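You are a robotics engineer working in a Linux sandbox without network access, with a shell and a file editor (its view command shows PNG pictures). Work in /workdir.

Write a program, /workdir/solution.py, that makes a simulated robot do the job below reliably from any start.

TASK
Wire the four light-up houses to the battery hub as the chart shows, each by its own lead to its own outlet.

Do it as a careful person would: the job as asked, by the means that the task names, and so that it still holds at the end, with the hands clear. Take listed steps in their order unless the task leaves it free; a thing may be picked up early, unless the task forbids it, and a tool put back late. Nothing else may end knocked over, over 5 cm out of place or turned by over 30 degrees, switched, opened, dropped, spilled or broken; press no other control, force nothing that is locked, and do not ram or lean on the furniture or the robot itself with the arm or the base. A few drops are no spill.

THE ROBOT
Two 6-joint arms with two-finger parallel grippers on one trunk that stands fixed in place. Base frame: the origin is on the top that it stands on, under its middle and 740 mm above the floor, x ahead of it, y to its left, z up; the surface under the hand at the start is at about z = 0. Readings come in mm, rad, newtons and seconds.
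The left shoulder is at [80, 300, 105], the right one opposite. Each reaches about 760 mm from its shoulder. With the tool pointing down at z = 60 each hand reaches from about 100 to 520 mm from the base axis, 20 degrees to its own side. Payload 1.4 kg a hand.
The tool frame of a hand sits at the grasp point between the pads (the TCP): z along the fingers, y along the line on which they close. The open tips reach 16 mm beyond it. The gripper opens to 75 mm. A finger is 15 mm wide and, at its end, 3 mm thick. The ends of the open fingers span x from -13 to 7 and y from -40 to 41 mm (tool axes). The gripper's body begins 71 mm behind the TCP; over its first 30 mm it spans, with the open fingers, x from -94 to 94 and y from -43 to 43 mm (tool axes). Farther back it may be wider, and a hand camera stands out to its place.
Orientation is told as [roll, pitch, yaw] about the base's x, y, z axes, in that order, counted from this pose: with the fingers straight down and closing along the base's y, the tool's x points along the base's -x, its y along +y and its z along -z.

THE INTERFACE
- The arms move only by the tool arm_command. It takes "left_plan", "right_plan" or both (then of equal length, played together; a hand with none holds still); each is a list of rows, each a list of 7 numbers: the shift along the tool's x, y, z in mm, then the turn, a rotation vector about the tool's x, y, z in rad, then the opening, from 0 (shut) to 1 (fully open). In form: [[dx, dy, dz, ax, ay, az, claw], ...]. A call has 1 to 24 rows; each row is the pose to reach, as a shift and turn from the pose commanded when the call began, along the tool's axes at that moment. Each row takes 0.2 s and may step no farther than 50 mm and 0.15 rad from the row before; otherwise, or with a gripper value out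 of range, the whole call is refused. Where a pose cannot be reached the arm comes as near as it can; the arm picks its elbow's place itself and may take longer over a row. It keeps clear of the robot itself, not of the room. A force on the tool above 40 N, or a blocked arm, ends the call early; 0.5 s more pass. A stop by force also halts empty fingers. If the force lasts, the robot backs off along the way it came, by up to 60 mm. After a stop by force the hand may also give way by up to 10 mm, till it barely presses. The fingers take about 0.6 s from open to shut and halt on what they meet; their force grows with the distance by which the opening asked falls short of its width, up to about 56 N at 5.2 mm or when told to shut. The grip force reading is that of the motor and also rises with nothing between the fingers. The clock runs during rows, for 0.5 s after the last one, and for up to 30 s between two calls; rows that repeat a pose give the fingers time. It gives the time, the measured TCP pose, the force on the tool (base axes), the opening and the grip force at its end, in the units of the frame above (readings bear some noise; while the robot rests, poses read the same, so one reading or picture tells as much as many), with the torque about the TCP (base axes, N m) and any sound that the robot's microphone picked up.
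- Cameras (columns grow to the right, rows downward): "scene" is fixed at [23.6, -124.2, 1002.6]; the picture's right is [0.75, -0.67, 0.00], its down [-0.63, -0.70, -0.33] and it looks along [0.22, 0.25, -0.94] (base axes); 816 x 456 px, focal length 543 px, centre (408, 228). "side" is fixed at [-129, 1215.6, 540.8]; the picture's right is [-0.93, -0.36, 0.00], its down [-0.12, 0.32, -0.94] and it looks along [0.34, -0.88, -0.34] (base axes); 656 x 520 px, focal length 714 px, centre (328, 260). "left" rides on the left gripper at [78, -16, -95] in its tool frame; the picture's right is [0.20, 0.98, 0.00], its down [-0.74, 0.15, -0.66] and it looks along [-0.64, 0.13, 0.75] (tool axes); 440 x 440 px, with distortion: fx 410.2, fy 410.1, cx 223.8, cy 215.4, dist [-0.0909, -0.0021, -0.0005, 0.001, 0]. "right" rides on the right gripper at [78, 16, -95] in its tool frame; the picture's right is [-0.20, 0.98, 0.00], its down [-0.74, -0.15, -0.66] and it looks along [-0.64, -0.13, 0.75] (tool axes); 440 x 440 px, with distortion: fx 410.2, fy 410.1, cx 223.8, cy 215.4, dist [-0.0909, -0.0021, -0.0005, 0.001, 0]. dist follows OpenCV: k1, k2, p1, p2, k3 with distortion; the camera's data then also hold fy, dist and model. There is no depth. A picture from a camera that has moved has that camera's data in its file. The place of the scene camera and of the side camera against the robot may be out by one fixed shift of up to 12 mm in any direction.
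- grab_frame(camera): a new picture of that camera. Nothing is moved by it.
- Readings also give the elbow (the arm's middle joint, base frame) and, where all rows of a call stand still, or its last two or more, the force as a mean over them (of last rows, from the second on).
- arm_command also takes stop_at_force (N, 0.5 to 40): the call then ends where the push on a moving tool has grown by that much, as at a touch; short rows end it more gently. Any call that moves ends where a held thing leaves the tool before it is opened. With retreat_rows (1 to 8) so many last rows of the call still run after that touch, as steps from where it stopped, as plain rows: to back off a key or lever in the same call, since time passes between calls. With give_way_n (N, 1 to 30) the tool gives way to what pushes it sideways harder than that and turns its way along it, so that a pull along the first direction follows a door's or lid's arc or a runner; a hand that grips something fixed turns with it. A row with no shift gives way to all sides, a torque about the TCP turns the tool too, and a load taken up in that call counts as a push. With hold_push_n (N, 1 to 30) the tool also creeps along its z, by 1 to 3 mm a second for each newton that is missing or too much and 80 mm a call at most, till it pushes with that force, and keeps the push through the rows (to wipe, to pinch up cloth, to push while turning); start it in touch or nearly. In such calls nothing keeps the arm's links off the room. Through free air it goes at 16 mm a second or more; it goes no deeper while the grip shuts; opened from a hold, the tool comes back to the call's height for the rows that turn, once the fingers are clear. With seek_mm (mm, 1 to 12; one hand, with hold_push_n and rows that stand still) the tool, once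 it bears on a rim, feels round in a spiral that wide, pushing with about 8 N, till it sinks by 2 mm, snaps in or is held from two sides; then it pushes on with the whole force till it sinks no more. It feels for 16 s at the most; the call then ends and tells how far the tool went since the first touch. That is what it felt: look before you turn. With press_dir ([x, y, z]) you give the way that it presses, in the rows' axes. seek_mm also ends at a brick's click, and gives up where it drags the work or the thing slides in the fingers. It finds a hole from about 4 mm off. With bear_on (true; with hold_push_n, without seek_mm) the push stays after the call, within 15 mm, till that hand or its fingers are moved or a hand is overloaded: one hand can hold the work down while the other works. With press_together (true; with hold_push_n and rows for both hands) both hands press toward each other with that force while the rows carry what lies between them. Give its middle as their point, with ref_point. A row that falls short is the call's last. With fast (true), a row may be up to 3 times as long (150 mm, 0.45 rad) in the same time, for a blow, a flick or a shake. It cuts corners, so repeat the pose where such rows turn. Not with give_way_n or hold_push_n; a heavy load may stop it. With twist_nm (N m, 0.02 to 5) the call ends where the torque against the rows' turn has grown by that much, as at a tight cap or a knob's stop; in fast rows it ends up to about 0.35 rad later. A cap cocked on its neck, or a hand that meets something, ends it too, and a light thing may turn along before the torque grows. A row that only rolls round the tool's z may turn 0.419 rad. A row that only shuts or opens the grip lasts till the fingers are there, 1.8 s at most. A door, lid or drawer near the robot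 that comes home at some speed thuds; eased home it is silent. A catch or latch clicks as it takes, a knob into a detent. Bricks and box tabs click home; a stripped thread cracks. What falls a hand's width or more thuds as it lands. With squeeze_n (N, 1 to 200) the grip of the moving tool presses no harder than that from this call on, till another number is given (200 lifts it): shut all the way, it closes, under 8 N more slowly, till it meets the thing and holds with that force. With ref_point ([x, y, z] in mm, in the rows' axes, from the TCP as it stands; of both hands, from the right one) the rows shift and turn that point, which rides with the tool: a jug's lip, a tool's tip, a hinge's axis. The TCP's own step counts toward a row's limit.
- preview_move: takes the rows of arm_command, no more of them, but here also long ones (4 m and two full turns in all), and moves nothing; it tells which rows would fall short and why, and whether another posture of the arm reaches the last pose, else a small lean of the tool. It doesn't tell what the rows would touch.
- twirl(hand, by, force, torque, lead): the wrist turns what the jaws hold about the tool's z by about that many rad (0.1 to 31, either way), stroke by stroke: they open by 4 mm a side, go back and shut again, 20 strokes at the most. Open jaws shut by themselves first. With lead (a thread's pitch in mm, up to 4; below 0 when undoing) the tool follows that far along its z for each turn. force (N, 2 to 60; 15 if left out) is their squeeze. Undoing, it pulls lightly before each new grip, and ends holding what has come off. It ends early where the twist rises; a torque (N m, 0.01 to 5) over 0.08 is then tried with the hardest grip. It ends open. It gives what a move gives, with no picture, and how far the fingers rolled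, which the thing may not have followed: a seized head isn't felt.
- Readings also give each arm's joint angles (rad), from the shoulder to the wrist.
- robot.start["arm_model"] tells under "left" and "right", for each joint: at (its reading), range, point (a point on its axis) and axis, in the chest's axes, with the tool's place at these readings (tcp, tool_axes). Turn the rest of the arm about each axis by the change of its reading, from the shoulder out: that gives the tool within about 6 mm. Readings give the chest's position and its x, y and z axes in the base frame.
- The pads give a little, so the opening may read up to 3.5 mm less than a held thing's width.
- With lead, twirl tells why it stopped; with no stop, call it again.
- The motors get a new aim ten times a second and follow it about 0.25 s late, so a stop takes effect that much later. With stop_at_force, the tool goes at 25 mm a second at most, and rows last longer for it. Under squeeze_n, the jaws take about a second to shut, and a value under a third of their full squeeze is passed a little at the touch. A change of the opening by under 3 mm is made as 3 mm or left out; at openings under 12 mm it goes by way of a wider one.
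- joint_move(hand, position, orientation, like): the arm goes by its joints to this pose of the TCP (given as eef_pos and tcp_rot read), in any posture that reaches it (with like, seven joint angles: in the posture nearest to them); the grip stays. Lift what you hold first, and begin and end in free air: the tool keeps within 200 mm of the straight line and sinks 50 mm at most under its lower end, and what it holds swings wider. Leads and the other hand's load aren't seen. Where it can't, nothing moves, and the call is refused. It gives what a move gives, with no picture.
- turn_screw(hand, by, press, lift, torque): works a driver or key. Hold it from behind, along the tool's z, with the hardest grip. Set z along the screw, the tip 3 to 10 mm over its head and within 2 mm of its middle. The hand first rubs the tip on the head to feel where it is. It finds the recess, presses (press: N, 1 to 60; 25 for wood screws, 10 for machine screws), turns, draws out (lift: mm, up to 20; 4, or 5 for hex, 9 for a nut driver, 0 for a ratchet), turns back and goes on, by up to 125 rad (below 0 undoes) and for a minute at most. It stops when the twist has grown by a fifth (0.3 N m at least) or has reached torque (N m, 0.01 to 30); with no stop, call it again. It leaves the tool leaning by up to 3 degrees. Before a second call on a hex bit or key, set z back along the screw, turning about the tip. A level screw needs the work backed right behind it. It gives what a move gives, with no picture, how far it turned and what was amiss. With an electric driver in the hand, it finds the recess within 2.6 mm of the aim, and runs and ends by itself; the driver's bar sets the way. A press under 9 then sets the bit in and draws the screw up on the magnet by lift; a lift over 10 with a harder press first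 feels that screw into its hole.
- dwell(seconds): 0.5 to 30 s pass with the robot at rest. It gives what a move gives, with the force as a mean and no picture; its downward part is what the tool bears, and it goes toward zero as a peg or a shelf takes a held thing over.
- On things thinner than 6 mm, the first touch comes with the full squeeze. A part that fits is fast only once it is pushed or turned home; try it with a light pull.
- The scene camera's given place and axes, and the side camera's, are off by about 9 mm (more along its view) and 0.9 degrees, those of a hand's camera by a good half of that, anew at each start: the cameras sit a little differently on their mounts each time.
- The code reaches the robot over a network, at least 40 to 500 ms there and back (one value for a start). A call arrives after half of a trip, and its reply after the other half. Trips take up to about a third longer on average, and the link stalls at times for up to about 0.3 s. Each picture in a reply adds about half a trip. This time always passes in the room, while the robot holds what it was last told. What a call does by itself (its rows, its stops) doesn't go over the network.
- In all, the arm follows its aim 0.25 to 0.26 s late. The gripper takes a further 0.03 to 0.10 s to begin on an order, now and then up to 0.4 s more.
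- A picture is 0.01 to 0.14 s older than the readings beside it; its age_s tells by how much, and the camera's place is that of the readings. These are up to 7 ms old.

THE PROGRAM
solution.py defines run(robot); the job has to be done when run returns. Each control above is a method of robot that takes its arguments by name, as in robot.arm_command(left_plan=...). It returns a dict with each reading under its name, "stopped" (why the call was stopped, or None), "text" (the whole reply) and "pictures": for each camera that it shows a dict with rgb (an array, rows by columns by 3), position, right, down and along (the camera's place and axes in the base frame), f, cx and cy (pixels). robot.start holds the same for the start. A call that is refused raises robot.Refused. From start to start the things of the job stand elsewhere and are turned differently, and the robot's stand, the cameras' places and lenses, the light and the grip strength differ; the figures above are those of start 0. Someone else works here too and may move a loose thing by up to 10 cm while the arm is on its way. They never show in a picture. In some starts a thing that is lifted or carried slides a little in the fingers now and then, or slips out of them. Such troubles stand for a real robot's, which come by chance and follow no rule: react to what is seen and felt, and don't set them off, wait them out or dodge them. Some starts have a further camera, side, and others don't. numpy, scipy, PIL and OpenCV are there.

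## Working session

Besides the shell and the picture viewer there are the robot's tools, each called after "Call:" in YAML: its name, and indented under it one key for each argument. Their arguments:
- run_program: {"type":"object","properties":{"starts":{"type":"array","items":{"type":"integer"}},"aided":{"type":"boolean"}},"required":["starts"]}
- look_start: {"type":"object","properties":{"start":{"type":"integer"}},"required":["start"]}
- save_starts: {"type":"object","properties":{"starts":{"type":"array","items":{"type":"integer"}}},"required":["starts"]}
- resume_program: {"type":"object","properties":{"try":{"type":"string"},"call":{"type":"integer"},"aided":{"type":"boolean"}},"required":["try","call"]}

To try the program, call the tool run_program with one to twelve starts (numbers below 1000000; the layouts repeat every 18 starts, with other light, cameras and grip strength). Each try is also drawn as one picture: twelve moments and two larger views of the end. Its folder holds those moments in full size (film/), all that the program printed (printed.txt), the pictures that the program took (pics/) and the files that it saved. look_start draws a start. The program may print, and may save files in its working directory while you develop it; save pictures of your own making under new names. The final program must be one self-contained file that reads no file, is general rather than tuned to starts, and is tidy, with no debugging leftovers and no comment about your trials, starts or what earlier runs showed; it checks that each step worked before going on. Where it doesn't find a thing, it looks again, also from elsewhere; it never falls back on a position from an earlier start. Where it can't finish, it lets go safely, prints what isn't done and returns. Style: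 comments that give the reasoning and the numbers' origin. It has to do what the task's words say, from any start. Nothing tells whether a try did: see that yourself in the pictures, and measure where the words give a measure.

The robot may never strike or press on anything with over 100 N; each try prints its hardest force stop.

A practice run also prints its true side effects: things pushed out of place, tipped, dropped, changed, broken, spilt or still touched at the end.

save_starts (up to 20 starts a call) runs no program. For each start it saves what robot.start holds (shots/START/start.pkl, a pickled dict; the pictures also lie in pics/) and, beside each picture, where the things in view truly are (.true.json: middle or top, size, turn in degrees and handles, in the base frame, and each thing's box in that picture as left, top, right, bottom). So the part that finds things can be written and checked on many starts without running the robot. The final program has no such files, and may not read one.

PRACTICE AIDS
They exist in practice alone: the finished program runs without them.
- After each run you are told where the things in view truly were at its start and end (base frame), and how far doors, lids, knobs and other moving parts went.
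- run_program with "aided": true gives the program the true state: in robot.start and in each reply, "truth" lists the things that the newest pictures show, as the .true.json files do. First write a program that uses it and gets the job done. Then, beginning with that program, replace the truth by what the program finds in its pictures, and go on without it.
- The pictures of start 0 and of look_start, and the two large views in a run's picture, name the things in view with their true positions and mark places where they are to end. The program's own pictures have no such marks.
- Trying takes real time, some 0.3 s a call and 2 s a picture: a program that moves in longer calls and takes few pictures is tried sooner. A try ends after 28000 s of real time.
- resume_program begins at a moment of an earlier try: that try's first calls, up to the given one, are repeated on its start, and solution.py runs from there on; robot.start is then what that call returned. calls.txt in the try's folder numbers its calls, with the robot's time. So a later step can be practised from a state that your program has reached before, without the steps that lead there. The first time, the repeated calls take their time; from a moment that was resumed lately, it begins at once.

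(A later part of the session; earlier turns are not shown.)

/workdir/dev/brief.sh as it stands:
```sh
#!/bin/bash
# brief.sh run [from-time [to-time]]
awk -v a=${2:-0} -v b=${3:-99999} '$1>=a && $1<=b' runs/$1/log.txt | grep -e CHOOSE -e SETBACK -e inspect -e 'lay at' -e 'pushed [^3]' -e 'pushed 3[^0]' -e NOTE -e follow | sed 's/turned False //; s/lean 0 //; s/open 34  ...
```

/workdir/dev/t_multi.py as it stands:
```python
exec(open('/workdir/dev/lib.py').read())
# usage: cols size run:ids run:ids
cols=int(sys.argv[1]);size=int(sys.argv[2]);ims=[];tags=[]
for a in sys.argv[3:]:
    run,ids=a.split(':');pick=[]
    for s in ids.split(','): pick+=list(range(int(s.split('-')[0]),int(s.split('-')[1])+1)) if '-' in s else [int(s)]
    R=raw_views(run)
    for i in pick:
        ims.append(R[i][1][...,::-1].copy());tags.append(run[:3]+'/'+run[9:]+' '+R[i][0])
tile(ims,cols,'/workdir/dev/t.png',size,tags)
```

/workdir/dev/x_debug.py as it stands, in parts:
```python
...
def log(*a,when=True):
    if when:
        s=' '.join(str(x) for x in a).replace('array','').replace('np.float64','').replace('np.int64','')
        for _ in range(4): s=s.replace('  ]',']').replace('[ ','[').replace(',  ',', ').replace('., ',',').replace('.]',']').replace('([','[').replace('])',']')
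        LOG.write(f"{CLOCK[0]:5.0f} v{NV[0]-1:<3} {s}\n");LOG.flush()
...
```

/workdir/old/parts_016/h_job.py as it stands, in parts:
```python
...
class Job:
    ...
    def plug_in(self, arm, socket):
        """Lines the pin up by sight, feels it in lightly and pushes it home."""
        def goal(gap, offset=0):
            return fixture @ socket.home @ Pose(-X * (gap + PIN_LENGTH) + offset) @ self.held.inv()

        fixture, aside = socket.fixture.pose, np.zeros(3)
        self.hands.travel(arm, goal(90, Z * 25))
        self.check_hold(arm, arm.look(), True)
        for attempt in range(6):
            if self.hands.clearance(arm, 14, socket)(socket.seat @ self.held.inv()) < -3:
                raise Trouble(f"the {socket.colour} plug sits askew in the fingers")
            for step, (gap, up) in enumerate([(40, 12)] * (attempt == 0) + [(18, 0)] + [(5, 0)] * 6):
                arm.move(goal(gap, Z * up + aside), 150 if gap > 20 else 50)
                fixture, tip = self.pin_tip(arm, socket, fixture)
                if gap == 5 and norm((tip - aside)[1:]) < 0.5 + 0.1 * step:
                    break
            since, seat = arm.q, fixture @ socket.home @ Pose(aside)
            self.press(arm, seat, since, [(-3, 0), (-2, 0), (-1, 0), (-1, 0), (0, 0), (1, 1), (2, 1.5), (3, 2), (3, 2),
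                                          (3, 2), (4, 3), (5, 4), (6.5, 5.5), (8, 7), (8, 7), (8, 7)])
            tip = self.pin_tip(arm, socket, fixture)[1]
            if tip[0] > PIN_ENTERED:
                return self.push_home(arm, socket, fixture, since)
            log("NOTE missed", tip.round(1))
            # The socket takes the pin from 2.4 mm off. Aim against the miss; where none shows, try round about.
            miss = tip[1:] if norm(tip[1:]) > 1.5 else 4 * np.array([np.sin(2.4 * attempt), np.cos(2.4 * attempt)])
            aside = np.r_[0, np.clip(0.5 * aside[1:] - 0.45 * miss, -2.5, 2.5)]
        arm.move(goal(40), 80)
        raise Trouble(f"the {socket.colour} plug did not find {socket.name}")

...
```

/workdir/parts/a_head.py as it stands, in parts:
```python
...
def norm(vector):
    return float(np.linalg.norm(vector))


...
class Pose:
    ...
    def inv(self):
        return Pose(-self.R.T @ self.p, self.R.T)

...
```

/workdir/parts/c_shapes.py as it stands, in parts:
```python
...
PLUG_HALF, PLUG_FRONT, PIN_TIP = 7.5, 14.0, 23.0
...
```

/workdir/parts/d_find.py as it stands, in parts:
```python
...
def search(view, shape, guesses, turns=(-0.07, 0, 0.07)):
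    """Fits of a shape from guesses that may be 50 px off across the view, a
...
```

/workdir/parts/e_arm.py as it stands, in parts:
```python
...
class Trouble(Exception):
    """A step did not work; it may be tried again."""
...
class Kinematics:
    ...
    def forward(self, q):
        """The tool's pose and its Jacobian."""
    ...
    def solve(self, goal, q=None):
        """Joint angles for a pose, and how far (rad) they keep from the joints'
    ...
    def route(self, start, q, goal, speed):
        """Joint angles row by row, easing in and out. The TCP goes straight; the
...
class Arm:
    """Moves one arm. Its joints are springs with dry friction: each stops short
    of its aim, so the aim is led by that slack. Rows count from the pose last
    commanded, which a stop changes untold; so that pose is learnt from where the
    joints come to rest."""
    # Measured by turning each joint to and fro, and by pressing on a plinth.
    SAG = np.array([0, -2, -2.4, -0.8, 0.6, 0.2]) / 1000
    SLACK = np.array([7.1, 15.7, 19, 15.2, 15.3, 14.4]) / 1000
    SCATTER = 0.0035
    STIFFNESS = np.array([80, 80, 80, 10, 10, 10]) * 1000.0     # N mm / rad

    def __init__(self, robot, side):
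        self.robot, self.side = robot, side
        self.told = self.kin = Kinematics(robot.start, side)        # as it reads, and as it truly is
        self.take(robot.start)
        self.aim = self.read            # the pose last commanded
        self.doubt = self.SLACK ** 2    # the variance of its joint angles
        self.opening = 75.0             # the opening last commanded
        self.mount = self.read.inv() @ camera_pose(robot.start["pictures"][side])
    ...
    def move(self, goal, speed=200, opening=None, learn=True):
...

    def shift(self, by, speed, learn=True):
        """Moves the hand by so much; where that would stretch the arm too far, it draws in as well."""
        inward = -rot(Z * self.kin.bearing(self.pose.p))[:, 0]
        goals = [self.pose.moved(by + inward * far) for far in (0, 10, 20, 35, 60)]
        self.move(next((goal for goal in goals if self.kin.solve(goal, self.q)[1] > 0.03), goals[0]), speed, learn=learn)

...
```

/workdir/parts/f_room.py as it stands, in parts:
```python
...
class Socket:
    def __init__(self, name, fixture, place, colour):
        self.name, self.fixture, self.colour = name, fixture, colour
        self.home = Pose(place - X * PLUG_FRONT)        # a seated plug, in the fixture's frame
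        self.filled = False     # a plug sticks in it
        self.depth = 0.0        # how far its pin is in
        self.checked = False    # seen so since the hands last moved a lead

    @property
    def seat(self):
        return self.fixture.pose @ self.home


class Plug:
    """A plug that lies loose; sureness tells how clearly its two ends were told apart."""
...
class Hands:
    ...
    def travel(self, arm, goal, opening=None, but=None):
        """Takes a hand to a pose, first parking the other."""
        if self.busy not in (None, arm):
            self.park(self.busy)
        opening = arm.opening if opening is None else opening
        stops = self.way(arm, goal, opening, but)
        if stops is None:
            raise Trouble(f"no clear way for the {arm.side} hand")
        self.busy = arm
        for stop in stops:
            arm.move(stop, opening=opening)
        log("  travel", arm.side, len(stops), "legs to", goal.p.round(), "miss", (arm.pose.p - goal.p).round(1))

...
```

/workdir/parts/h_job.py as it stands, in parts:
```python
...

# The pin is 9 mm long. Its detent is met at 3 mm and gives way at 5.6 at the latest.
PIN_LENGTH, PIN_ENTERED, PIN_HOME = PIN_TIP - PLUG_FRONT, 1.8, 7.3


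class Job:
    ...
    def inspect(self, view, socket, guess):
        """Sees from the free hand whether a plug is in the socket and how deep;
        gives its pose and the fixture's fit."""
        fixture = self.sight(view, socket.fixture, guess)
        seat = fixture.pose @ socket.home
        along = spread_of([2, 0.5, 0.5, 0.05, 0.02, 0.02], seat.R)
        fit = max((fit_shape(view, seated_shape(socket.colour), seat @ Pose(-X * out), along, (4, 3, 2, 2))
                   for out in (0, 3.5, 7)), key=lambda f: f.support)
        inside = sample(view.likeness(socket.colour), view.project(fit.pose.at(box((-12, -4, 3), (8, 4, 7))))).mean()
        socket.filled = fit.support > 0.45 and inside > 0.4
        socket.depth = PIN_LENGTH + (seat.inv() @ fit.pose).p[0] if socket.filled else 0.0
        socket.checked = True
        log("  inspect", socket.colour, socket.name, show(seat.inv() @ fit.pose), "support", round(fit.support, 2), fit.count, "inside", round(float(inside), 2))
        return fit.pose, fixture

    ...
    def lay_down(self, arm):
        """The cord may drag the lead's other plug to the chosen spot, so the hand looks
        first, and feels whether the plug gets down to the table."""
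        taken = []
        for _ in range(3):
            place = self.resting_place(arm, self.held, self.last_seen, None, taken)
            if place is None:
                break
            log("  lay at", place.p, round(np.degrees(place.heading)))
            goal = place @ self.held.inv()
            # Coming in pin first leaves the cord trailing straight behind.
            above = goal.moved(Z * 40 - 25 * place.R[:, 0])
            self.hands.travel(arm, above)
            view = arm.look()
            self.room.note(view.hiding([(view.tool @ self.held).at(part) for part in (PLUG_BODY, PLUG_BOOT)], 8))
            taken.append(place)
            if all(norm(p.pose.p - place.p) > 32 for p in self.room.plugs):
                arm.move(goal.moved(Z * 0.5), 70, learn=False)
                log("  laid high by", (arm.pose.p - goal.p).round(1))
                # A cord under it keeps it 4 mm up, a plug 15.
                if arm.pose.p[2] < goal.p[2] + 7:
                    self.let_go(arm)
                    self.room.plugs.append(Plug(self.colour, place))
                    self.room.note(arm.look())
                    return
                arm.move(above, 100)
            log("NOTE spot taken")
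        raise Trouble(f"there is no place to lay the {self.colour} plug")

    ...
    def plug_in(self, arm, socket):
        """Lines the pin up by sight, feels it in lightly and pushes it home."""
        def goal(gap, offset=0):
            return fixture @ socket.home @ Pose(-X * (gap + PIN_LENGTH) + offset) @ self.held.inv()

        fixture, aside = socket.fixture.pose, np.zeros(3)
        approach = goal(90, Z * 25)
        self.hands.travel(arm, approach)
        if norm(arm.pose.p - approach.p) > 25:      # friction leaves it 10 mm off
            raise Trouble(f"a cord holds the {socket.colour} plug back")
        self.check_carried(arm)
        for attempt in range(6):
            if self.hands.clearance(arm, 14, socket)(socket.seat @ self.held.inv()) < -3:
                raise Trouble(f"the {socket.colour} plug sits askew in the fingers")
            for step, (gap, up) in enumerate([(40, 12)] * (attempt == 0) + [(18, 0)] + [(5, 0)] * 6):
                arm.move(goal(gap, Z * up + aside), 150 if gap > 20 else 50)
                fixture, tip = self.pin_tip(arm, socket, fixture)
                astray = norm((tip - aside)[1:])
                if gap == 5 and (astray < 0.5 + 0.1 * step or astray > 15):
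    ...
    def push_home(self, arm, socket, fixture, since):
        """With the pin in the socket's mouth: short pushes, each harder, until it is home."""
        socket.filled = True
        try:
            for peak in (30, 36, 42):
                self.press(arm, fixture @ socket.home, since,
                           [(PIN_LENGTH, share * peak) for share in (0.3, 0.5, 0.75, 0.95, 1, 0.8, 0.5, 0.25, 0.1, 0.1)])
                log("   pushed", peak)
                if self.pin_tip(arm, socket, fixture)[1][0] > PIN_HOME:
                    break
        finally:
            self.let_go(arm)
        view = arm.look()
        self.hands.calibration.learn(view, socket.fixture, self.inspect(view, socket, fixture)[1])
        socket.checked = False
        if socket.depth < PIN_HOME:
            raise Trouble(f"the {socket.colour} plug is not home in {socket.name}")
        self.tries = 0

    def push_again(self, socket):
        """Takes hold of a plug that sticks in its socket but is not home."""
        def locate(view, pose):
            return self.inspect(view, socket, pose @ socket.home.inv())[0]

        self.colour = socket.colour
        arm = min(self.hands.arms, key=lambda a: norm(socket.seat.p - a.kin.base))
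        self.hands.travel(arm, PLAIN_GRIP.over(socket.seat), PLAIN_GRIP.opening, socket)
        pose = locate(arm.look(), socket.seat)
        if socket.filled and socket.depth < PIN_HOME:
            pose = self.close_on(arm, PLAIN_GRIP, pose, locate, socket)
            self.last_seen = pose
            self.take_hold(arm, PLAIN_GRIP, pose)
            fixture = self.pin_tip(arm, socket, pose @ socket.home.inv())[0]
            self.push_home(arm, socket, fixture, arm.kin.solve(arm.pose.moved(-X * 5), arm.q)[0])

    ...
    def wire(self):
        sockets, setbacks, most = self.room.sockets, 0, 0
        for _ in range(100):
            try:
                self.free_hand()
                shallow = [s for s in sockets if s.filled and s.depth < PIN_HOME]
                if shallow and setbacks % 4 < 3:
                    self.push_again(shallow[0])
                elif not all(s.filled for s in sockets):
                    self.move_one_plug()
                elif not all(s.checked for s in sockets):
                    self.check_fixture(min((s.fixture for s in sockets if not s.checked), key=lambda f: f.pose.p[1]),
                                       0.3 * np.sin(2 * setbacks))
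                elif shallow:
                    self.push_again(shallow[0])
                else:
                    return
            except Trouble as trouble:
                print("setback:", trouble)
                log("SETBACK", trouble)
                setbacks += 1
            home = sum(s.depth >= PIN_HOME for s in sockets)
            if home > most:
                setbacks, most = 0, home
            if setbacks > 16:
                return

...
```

```bash
cd /workdir && python3 dev/t_multi.py 5 320 026_start16:130,135-138 026_start17:142,149-152 026_start27:158,163-166; bash dev/brief.sh 026_start16 440 700;  bash dev/brief.sh 026_start17 500 700; bash dev/brief.sh 026_start27 480 760
```

```text
 446 v120 lay at [240. -80. 7.5] 103
 459 v122 CHOOSE blue [211. 171. 11] -99 left None 4.4
 475 v127 SETBACK the blue plug is not held well: the fingers are 0.0 mm apart
 484 v128 CHOOSE red [355. -88. 5] 45 right outlet 4 0.9
 496 v129 SETBACK the red plug is no longer where it was
 496 v129 CHOOSE red [330. 1. 9] -61 left its house 1.2
 525 v136 SETBACK the left arm was held up: stopped in row 8 (left hand): the force on the tool passed its limit at 40 N (the read
 525 v137 lay at [340. -80. 7.5] -34
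 534 v138 NOTE spot taken
 534 v138 lay at [240. -20. 7.5] -69
 548 v139 CHOOSE red [327. -18. 6] -45 left its house 1.3
 552 v140 NOTE cords [11. 12] landing -5
 576 v151 NOTE INJECT drop at [366. 202. 48]
 579 v152 SETBACK the red plug is not held well: the fingers are 0.0 mm apart
 586 v153 CHOOSE red [375. 188. 2] -4 left lean 0.15 open 26 its house 2.0
 590 v154 NOTE cords [12. 13. 4. 12. 13. 14. 15. 16. 17. 18. 19. 20. 21. 22] landing -5
 594 v155 SETBACK the red plug is no longer where it was
 606 v157 follow red 13 [258. 175. 3] True
 608 v158 follow red 13 [187. 168. 3] True
 612 v159 follow red 35 [237. 172. 3] False
 612 v159 CHOOSE cord red end [309. 142. 3] at [165. 158. 3] to [180. 40. 7.5] left tilt 0.1 turned True open 17
 626 v166 SETBACK the fingers do not get down by the red plug
 630 v166 CHOOSE red [370. 187. 12] -6 left open 26 its house 1.0
 637 v167 NOTE cords [2. 12. 13. -7. -6. 14. 15. 16. 17. 18. 19. 20. 21. 22. -7. -6. -5. -4. -3. -2. -1. 0. 1. 2. 10. 11. 12. 13. 
 682 v188 inspect red its house [1.6 0. -0.7] [4.3 0.6 2.3] support 1.0 86 inside 1.0
 682 v188 CHOOSE red [314. 112. 4] -88 left outlet 4 1.7
 689 v189 SETBACK the red plug is no longer where it was
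 689 v189 CHOOSE red [329. 125. 7] -86 left outlet 4 1.6
 515 v123 inspect yellow its house [0.6 0.3 -0.3] [1.4 0. 0.5] support 1.0 87 inside 1.0
 515 v123 NOTE orders [('rb', 0.3), ('br', 8.6)]
 515 v123 CHOOSE red [342. -124. 7] 47 right outlet 4 1.1
 575 v141 inspect red outlet 4 [-0.7 0. 0.2] [-0.5 -0.5 0.3] support 1.0 99 inside 1.0
 575 v141 CHOOSE red [331. -84. 6] 44 left lean -0.3 open 26 its house 3.1
 588 v142 SETBACK the red plug is no longer where it was
 588 v142 CHOOSE red [351. -72. 7] -28 left its house 1.3
 614 v150 SETBACK the left arm was held up: stopped in row 8 (left hand): the force on the tool passed its limit at 46 N (the read
 614 v151 lay at [240. -80. 7.5] -34
 629 v153 CHOOSE red [202. -72. 10] -66 left its house 2.8
 675 v169 NOTE INJECT no push
 675 v170 pushed 36
 675 v171 pushed 42
 682 v173 inspect red its house [-2.6 0.2 -0.8] [1.3 0.3 1.2] support 0.94 84 inside 1.0
 682 v173 SETBACK the red plug is not home in its house
 682 v173 NOTE orders [('b', 0.0)]
 682 v173 CHOOSE blue [181. 8. 10] -109 left outlet 2 2.5
 689 v174 SETBACK the blue plug is no longer where it was
 696 v175 inspect red its house [-2.5 0.1 -0.8] [1.5 0.2 1.3] support 0.94 88 inside 1.0
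 699 v176 inspect red its house [-2.6 0.2 -0.7] [0.4 -0.1 0.9] support 1.0 94 inside 1.0
 504 v126 inspect red its house [1.5 0.3 -0.2] [2.1 0.6 0.3] support 1.0 89 inside 1.0
 504 v126 NOTE orders [('yb', 0.0), ('by', 6.5)]
 504 v126 CHOOSE yellow [288. -118. 11] 77 right outlet 1 2.2
 515 v127 SETBACK the yellow plug is no longer where it was
 515 v127 CHOOSE yellow [285. -69. 7] 83 right outlet 1 1.9
 518 v128 NOTE cords [-6. -5. -4. -3. -2. 11. -7. -6. -5. -4. -3. -6. -5. -4. -3. -2. -1] landing -20
 565 v148 NOTE missed [0.4 2.2 4.2]
 587 v156 inspect yellow outlet 1 [0.1 -0.3 0.3] [1. 0. 1.1] support 1.0 104 inside 1.0
 587 v156 CHOOSE yellow [266. -40. 8] 75 right None 4.1
 594 v157 SETBACK the yellow plug is no longer where it was
 594 v157 CHOOSE yellow [313. -7. 8] -9 left its house 1.9
 631 v164 SETBACK the left arm was held up: stopped in row 9 (left hand): the force on the tool passed its limit at 54 N (the read
 631 v165 lay at [240. -80. 7.5] -17
 644 v167 CHOOSE yellow [142. -62. 16] -87 left lean -0.3 open 26 its house 5.7
 649 v168 NOTE cords [12. 13] landing 0
 688 v182 NOTE INJECT no push
 688 v183 pushed 36
 688 v184 pushed 42
 695 v186 inspect yellow its house [-6.7 -0.9 -0.3] [-2.8 0.9 -3.7] support 0.41 91 inside 0.75
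 695 v186 SETBACK the yellow plug is not home in its house
 716 v192 NOTE no grip []
 719 v193 follow yellow 19 [346. 133. 3] True
 722 v194 follow yellow 22 [287. 217. 3] True
 725 v195 follow yellow 1 [288. 216. 3] False
 725 v195 CHOOSE cord yellow end [288. 216. 3] at [307. 225. 3] to [280. 340. 7.5] left tilt 0.3 turned True open 17
 742 v201 NOTE pinched 2.5
```

View /workdir/dev/t.png

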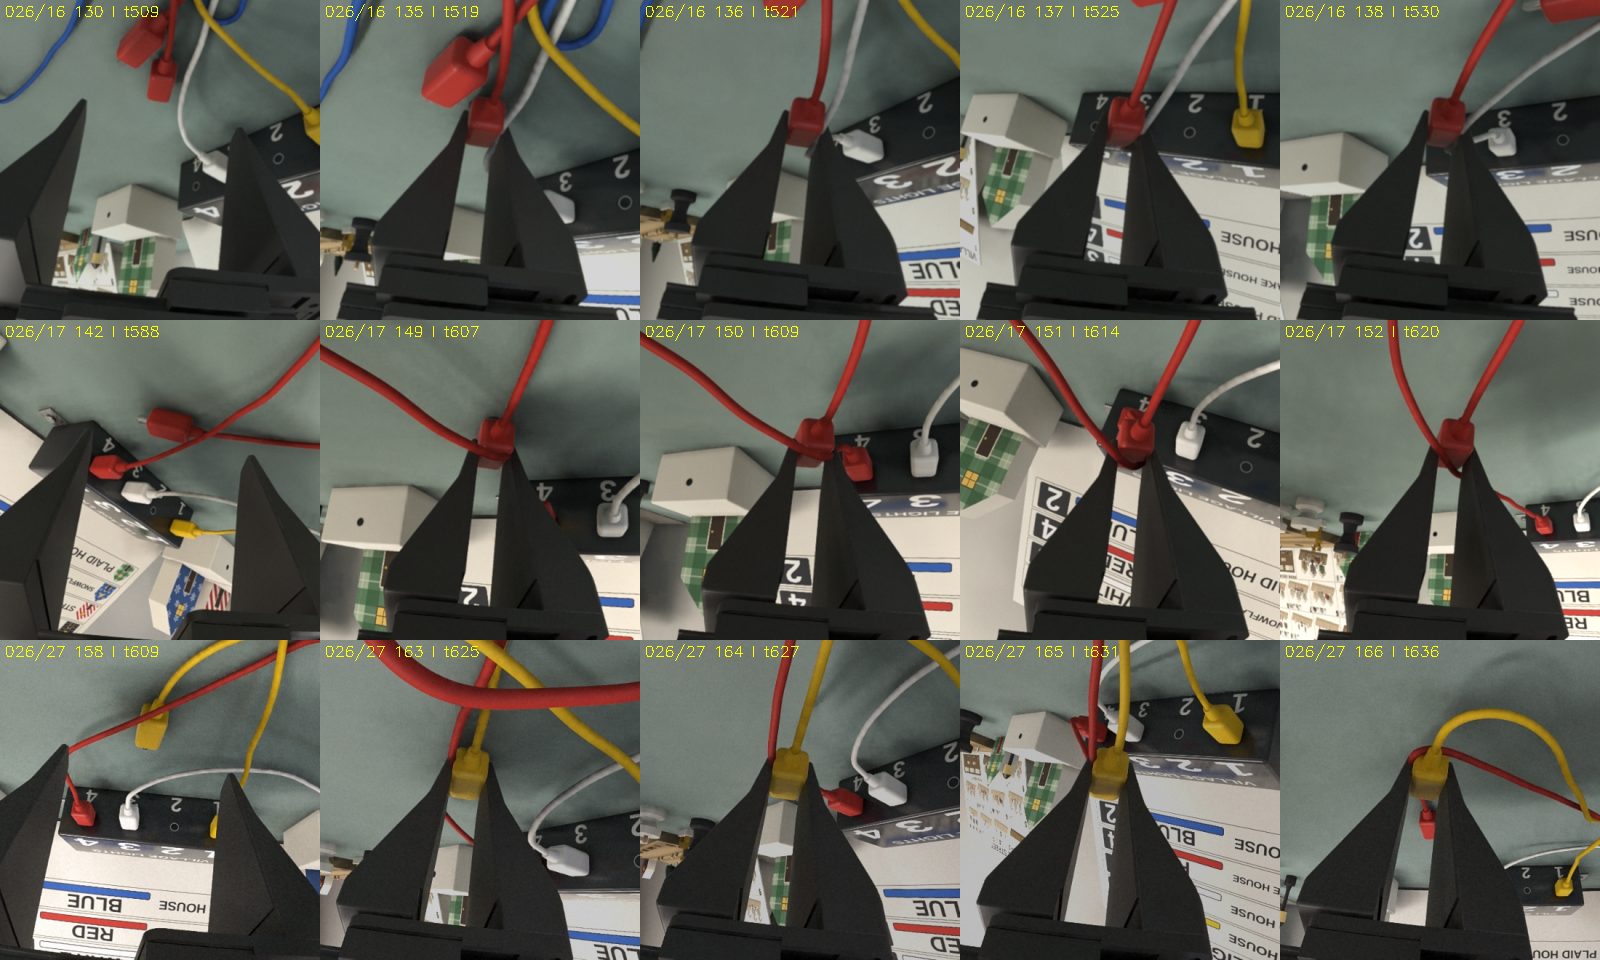

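```bash
cd /workdir && python3 dev/t_multi.py 5 320 026_start27:156-162,167-169 026_start17:143-147 026_start16:131-134,139; awk '$1>=587 && $1<=626' runs/026_start27/log.txt | cut -c1-150
```

```text
  587 v156     sight [430.3  -4.    1.5] [0.2  0.1 -0.4] 1.0 205
  587 v156   inspect yellow outlet 1 [0.1 -0.3  0.3] [1.  0.  1.1] support 1.0 104 inside 1.0
  587 v156 CHOOSE yellow [266. -40.   8] 75 right tilt 0.5 turned False lean 0 open 34 None 4.1
  594 v156   travel right 2 legs to [260. -61.  64] miss [-1.  -0.3  0.5]
  594 v157    note yellow [[313,-7, 8], -9, 0.93, 92)]
  594 v157 SETBACK the yellow plug is no longer where it was
  594 v157 CHOOSE yellow [313.  -7.   8] -9 left tilt 0.5 turned False lean 0 open 34 its house 1.9
  603 v157   travel right 3 legs to [250. -470.  200] miss [-0.  -1.3  1.7]
  609 v157   travel left 2 legs to [291.  -4.  64] miss [0.6  1.2 -1.9]
  609 v158    note yellow [[318,-7,10], -11, 0.89, 65)]
  612 v159      fit [323.8  -9.5   8.2] -40 0.63 73
  612 v159    down 19 0 miss [9.5 5.1 1.2] [3.1   7.9 -29.7]
  617 v160      fit [322.7 -10.9   9.8] -51 0.76 87
  617 v160    down 19 0 miss [-0.6 -0.7 -0.1] [0.5 -5.  -6.4]
  620 v161      fit [328.5 -17.2   8.9] -60 0.74 73
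  620 v161    down 0 0 miss [7.5  3.5 -1.5] [0.4  -3.6 -13.6]
  622 v162      fit [330.1 -17.4   8.7] -61 0.84 76
  622 v162    down 0 0 miss [1.  0.7 0.2] [-0.1 -0.1 -0.7]
  625 v163     hold [-0.5  0.2  1.8] [0.3 -0.8 -0.2] w 14.4 known 0.9 best 0.97 92
```

View /workdir/dev/t.png

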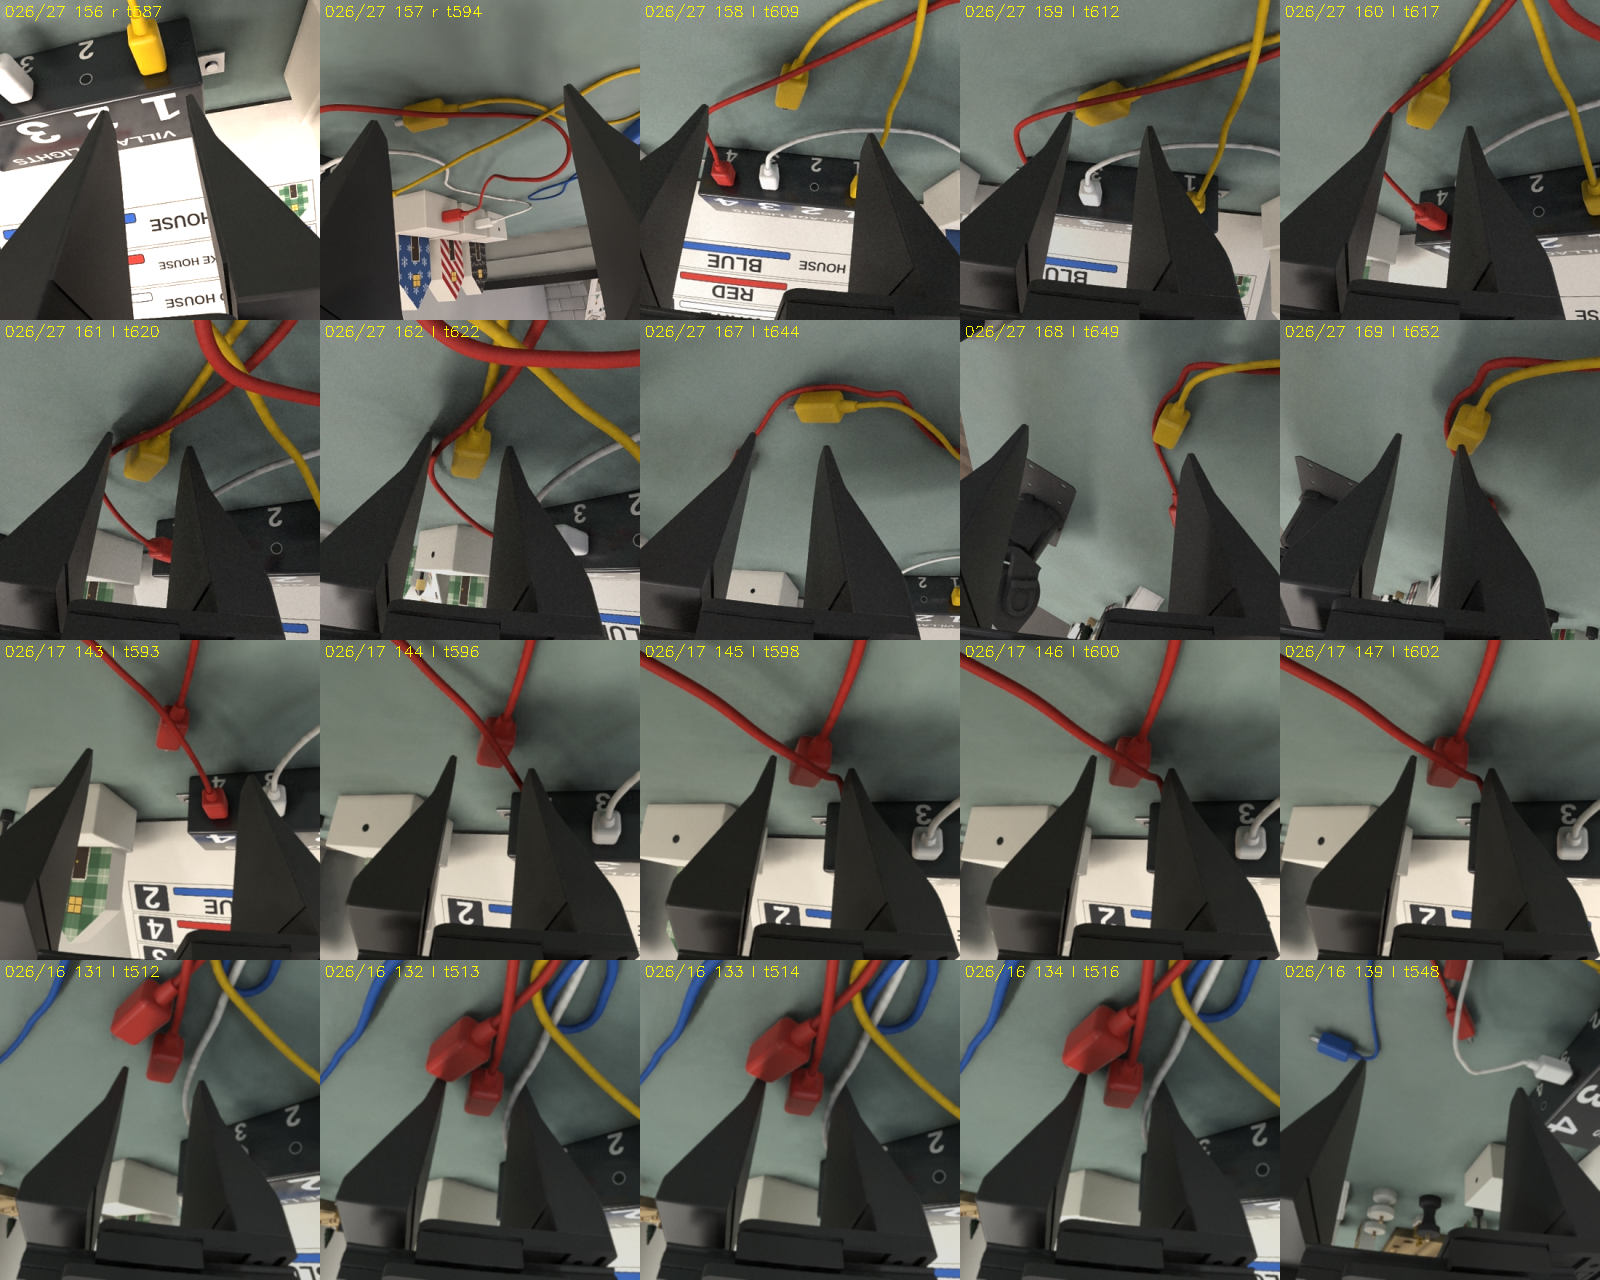

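```bash
cd /workdir && cat > dev/t3.py <<'E'
import glob,re,numpy as np
np.set_printoptions(precision=1,suppress=True,linewidth=200)
M=[];F=[];A=[]
for f in sorted(glob.glob('runs/02[56]_*/log.txt')):
    L=open(f).read().splitlines();last=''
    for i,l in enumerate(L):
        if 'travel' in l and (' hold ' in last or 'lay at' in last):
            m=np.array(l.split('miss [')[1].rstrip(']').split(),float);M.append((np.linalg.norm(m),f[5:17],l.split()[0]))
        if 'inspect' in l:
            x=float(re.search(r'\[\s*(-?[\d.]+)',l).group(1));sup=float(l.split('support')[1].split()[0])
            prev=' '.join(L[max(0,i-3):i])
            (A if ' tip ' in prev else F if not any('down' in k for k in L[i-3:i+3]) and 'INJ' not in prev else []).append((x,sup,f[5:17],l.split()[0]))
        last=l
m=np.array([x[0] for x in M]);print(len(m),np.percentile(m,[50,75,90,95]));print([(round(a),b,c) for a,b,c in sorted(M)[::-1][:22]])
for name,D in(('after push',A),('final',F)):
    x=np.array([d[0] for d in D]);print(name,len(x),np.percentile(x,[1,5,25,50,75,95,99]));print(sorted(D)[:26])
E
python3 dev/t3.py
```

```text
189 [1.5 2.1 3.  5.2]
[(47, '026_start27/', '636'), (44, '025_start27/', '604'), (38, '026_start17/', '620'), (32, '025_start27/', '611'), (28, '025_start27/', '563'), (26, '026_start16/', '530'), (22, '025_start27/', '528'), (20, '026_start14/', '652'), (15, '025_start27/', '492'), (5, '026_start14/', '578'), (5, '026_start16/', '548'), (4, '026_start16/', '898'), (4, '026_start17/', '869'), (3, '025_start33/', '415'), (3, '025_start26/', '753'), (3, '025_start31/', '892'), (3, '026_start16/', '706'), (3, '026_start16/', '122'), (3, '025_start33/', '385'), (3, '025_start33/', '664'), (3, '025_start31/', '575'), (3, '026_start1/l', '336')]
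after push 110 [-5.8 -4.5 -0.3  0.2  0.9  1.5  1.7]
[(-6.7, 0.41, '026_start27/', '695'), (-5.8, 1.0, '026_start17/', '374'), (-5.5, 1.0, '026_start1/l', '356'), (-5.4, 1.0, '026_start5/l', '329'), (-5.1, 1.0, '026_start16/', '298'), (-4.5, 0.53, '026_start16/', '722'), (-4.5, 1.0, '026_start14/', '420'), (-4.5, 1.0, '026_start5/l', '660'), (-4.4, 1.0, '026_start27/', '353'), (-3.7, 1.0, '026_start1/l', '691'), (-3.4, 1.0, '026_start14/', '631'), (-2.6, 0.94, '026_start17/', '682'), (-1.6, 1.0, '025_start29/', '264'), (-1.4, 1.0, '026_start14/', '277'), (-1.3, 1.0, '026_start16/', '245'), (-1.1, 0.99, '026_start16/', '176'), (-1.0, 0.98, '025_start26/', '167'), (-1.0, 1.0, '026_start27/', '298'), (-0.7, 0.98, '026_start5/l', '210'), (-0.7, 1.0, '025_start27/', '261'), (-0.7, 1.0, '026_start1/l', '709'), (-0.7, 1.0, '026_start17/', '575'), (-0.6, 0.97, '026_start17/', '223'), (-0.6, 1.0, '025_start29/', '336'), (-0.4, 0.99, '025_start31/', '213'), (-0.3, 1.0, '025_start26/', '308')]
final 123 [-5.9 -4.5 -0.3  0.   0.2  0.4  0.4]
[(-6.3, 1.0, '026_start1/l', '366'), (-6.0, 1.0, '026_start17/', '385'), (-5.6, 1.0, '026_start5/l', '338'), (-5.2, 1.0, '026_start16/', '308'), (-4.7, 1.0, '026_start16/', '731'), (-4.6, 1.0, '026_start14/', '422'), (-4.5, 0.97, '026_start27/', '355'), (-4.4, 1.0, '026_start5/l', '661'), (-3.7, 1.0, '026_start14/', '680'), (-3.6, 0.15, '026_start27/', '1087'), (-3.6, 1.0, '026_start1/l', '694'), (-3.4, 0.14, '026_start16/', '919'), (-3.2, 0.17, '025_start27/', '935'), (-2.5, 0.94, '026_start17/', '696'), (-1.5, 0.99, '026_start17/', '951'), (-1.0, 1.0, '026_start27/', '1184'), (-0.9, 1.0, '026_start27/', '1087'), (-0.8, 1.0, '025_start29/', '940'), (-0.6, 1.0, '025_start27/', '1070'), (-0.6, 1.0, '025_start29/', '954'), (-0.5, 0.99, '026_start16/',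 '1118'), (-0.5, 1.0, '026_start27/', '1087'), (-0.5, 1.0, '026_start27/', '1184'), (-0.4, 0.92, '026_start14/', '746'), (-0.4, 0.99, '026_start14/', '746'), (-0.4, 1.0, '025_start38/', '891')]
```

```bash
cd /workdir && python3 - <<'E'
import sys;sys.path.insert(0,'/workdir/dev');from ed import ed
ed('e','''    def shift(self, by''','''    def carry(self, goal):
        """Goes in short legs, since a cord may have been caught with the plug: the wrist
        then gives by 6 mm a newton, while a free hand arrives within 5 mm."""
        stops = [self.pose]
        for q in self.kin.route(self.pose, self.q, goal, 50):
            pose = self.kin.forward(q)[0]
            if norm(pose.p - stops[-1].p) > 45 and norm(goal.p - pose.p) > 15 and self.kin.solve(pose, q)[1] > 0.03:
                stops.append(pose)
        for last, stop in zip(stops, stops[1:] + [goal]):
            self.move(stop, learn=False)
            log("    leg", round(norm(self.pose.p - stop.p), 1), when=norm(self.pose.p - stop.p) > 5)
            if norm(self.pose.p - stop.p) > self.HELD_BACK:
                self.move(last, learn=False)
                raise Trouble(f"a cord holds the {self.side} hand back")

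    def shift(self, by''','''    SCATTER = 0.0035
''','''    SCATTER = 0.0035
    HELD_BACK = 14      # mm off its goal
''')
ed('f','''            arm.move(stop, opening=opening)
''','''            if opening == 0 and arm.width > 5:
                arm.carry(stop)
            else:
                arm.move(stop, opening=opening)
''','''        self.checked = False    # seen so since the hands last moved a lead
''','''        self.checked = False    # seen so since the hands last moved a lead
        self.pushes = 0

    @property
    def shallow(self):
        """The last look, from above, is good to 0.5 mm: what it finds drawn out a little is pushed once more."""
        return self.filled and self.depth < (PIN_LENGTH - 0.9 if self.checked and self.pushes < 2 else PIN_HOME)
''')
ed('h','''# The pin is 9 mm long. Its detent is met at 3 mm and gives way at 5.6 at the latest.
PIN_LENGTH, PIN_ENTERED, PIN_HOME = PIN_TIP - PLUG_FRONT, 1.8, 7.3

''','','''        approach = goal(90, Z * 25)
        self.hands.travel(arm, approach)
        if norm(arm.pose.p - approach.p) > 25:      # friction leaves it 10 mm off
            raise Trouble(f"a cord holds the {socket.colour} plug back")
''','''        self.hands.travel(arm, goal(90, Z * 25))
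''','''                if arm.pose.p[2] < goal.p[2] + 7:
''','''                if arm.pose.p[2] < goal.p[2] + 7 and norm(arm.pose.p - goal.p) < arm.HELD_BACK:
''','''        socket.filled = True
        try:''','''        socket.filled, socket.pushes = True, socket.pushes + 1
        try:''','''        if socket.filled and socket.depth < PIN_HOME:
            pose = self.close_on''','''        if socket.shallow:
            pose = self.close_on''','''[s for s in sockets if s.filled and s.depth < PIN_HOME]''','''[s for s in sockets if s.shallow]''',
'''        socket.depth = PIN_LENGTH + (seat.inv() @ fit.pose).p[0] if socket.filled else 0.0
''','''        socket.depth = PIN_LENGTH + (seat.inv() @ fit.pose).p[0] if socket.filled else 0.0
        socket.pushes *= socket.filled
''')
E
sed -n 1,50p parts/c_shapes.py; grep -n -B3 -A12 'def push_again' parts/h_job.py;  awk '$1>=640 && $1<=660' runs/026_start14/log.txt | cut -c1-150 | grep -v ' fit '
```

```text
# ---------------------------------------------------------------- the things' shapes
# All sizes were measured in hand-camera pictures, scaled by the plug's 15 mm.

def box(low, high):
    return np.array(list(itertools.product(*zip(low, high))), float)


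def circle(centre, radius, count=16):
    """Round the x axis, anticlockwise as seen from -x."""
    angle = np.arange(count) * 2 * np.pi / count
    return np.c_[np.zeros(count), -np.cos(angle), np.sin(angle)] * radius + centre


def rounded_box(half, radius):
    ways = np.array([w for w in itertools.product(range(4), repeat=3) if max(w) == 3], float)
    ways /= np.linalg.norm(ways, axis=1, keepdims=True)
    return np.vstack([signs * (np.array(half) - radius + radius * ways) for signs in box([-1] * 3, [1] * 3)])


# A plug's frame lies in the middle of its body, x along the pin.
PLUG_HALF, PLUG_FRONT, PIN_TIP = 7.5, 14.0, 23.0
CORD_LENGTH = 470.0
PLUG_BODY = rounded_box((PLUG_FRONT, PLUG_HALF, PLUG_HALF), 3.1)
PLUG_PIN = np.vstack([circle(X * PLUG_FRONT, 2.6), circle(X * (PIN_TIP - 1.3), 2.6), circle(X * (PIN_TIP - 0.3), 2)])
PLUG_BOOT = np.vstack([circle(-X * PLUG_FRONT, 4.0), circle(-X * 23, 2.7)])
BODY, BOOT, PIN = range(3)


def plug_shape(colour, edge=leaving):
    def shape(view, pose):
        boot, normal = silhouette(view, pose, PLUG_BOOT, 2, [PLUG_BODY])
        flank = boot[:, 0] > -22.5      # the cord goes on from the boot's end
        return [(*silhouette(view, pose, PLUG_BODY, 2.5, [PLUG_BOOT, PLUG_PIN]), edge(colour)),
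                (boot[flank], normal[flank], edge(colour)),
                (*silhouette(view, pose, PLUG_PIN, 1.5, [PLUG_BODY]), contrast)]
    return shape


def seated_shape(colour):
    """A plug in its socket; a plinth or the hub lies behind most of its outline."""
    def shape(view, pose):
        boot, normal = silhouette(view, pose, PLUG_BOOT, 2, [PLUG_BODY])
        flank = boot[:, 0] > -22.5
        return [(*silhouette(view, pose, PLUG_BODY, 2, [PLUG_BOOT]), bounding(colour)),
                (boot[flank], normal[flank], bounding(colour))]
    return shape


def held_shape(colour, tool):
453-            raise Trouble(f"the {socket.colour} plug is not home in {socket.name}")
454-        self.tries = 0
455-
456:    def push_again(self, socket):
457-        """Takes hold of a plug that sticks in its socket but is not home."""
458-        def locate(view, pose):
459-            return self.inspect(view, socket, pose @ socket.home.inv())[0]
460-
461-        self.colour = socket.colour
462-        arm = min(self.hands.arms, key=lambda a: norm(socket.seat.p - a.kin.base))
463-        self.hands.travel(arm, PLAIN_GRIP.over(socket.seat), PLAIN_GRIP.opening, socket)
464-        pose = locate(arm.look(), socket.seat)
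465-        if socket.shallow:
466-            pose = self.close_on(arm, PLAIN_GRIP, pose, locate, socket)
467-            self.last_seen = pose
468-            self.take_hold(arm, PLAIN_GRIP, pose)
  641 v203    down 0 0 miss [4.7 -0.2  2.6] [0.1  5.8 -0.6]
  643 v204    down 0 0 miss [-0.4 -1.6 -0.6] [-0.3 -0.5  0.9]
  645 v205     hold [-0.9 -0.1 -0.5] [0.1 -1.8  0.4] w 14.0 known 0.61 best 0.91 104
  646 v206     hold [-0.9 -0.1 -0.7] [-0.  -3.2  0.5] w 14.0 known 0.89 best 0.91 106
  652 v206   travel left 3 legs to [306. 311.  72] miss [9.7 16.   5.9]
  652 v207     hold [-1.  -0.  -1.2] [-0.2 -5.6  0.1] w 14.0 known 0.81 best 0.92 109
  654 v208     sight [424.9 287.4  -0.8] [-0.5  0.8 -0.7] 0.88 163
  654 v208    tip [-46.1  -1.8   8.1] [-0.7 -0.2  0.3]
  656 v209     sight [424.8 288.   -0.6] [-0.2  0.7 -0.6] 0.84 172
  656 v209    tip [-27.1  -7.   -6.1] [-1.1  1.8 -0.8]
  658 v210     sight [424.7 288.9  -0.5] [-0.1  0.6 -0.5] 0.81 151
  658 v210    tip [-11.4  -6.2  -3.6] [-1.   1.1 -0.8]
  660 v211     sight [424.7 290.1  -0.6] [-0.1  0.6 -0.3] 0.84 155
  660 v211    tip [-10.1  -6.2  -3.3] [-1.1  0.9 -0.6]
```

```bash
cd /workdir && python3 dev/t_multi.py 4 400 026_start14:199,205-208,211,216,217; bash dev/brief.sh 026_start14 470 700; ls runs/026_start14/film | tail -3
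```

```text
 491 v151 inspect yellow its house [1.2 0. -0.3] [-0.4 0.4 0.9] support 1.0 95 inside 1.0
 491 v151 NOTE orders [('rb', 0.8), ('br', 9.0)]
 491 v151 CHOOSE blue [187. 413. 8] -54 left turned True None 4.9
 501 v152 SETBACK the blue plug is no longer where it was
 505 v153 CHOOSE red [348. 174. 5] 70 left outlet 4 0.5
 544 v166 inspect red outlet 4 [0.2 0. 0.4] [-0.1 0.7 -0.2] support 1.0 100 inside 1.0
 544 v166 CHOOSE red [313. 200. 7] 71 left its house 1.5
 550 v167 SETBACK the red plug is no longer where it was
 550 v167 CHOOSE red [332. 217. 6] -35 left its house 1.3
 557 v168 NOTE cords [11. 12. 4. 13] landing -10
 582 v178 NOTE INJECT drop at [377. 492. 43]
 586 v179 SETBACK the red plug is not held well: the fingers are 1.1 mm apart
 593 v180 CHOOSE red [384. 498. 10] 33 left its house 1.9
 626 v195 NOTE INJECT no push
 626 v196 pushed 36
 626 v197 pushed 42
 631 v199 inspect red its house [-3.4 -0. -0.6] [1.9 0.1 1.7] support 1.0 95 inside 1.0
 631 v199 SETBACK the red plug is not home in its house
 631 v199 NOTE orders [('b', 0.0)]
 631 v199 CHOOSE blue [267. 513. 6] -14 left outlet 2 1.9
 678 v218 inspect blue outlet 2 [-0.2 -0.2 0.3] [-0.7 0. 0.3] support 1.0 105 inside 1.0
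 680 v219 inspect red its house [-3.7 -1.5 -0.3] [-1.5 0.1 3.4] support 1.0 98 inside 1.0
 682 v220 inspect red its house [-3.4 -1.3 -0.4] [-0. 0.1 3.9] support 1.0 104 inside 1.0
 684 v221 inspect red its house [-3.2 -1. -0.5] [0.4 -0.1 3.9] support 1.0 107 inside 1.0
 686 v222 inspect red its house [-2.9 -1.1 -0.6] [0. 0.2 3.9] support 0.94 105 inside 0.92
 687 v223 inspect red its house [-2.7 -1. -0.7] [-0.1 0. 3.9] support 0.94 106 inside 0.96
 696 v227 inspect red its house [1. 0.3 -0.3] [2.9 0.1 0.8] support 1.0 101 inside 1.0
 696 v227 CHOOSE blue [197. 560. 9] -20 left its house 2.9
09_516s.png
10_707s.png
11_758s.png
```

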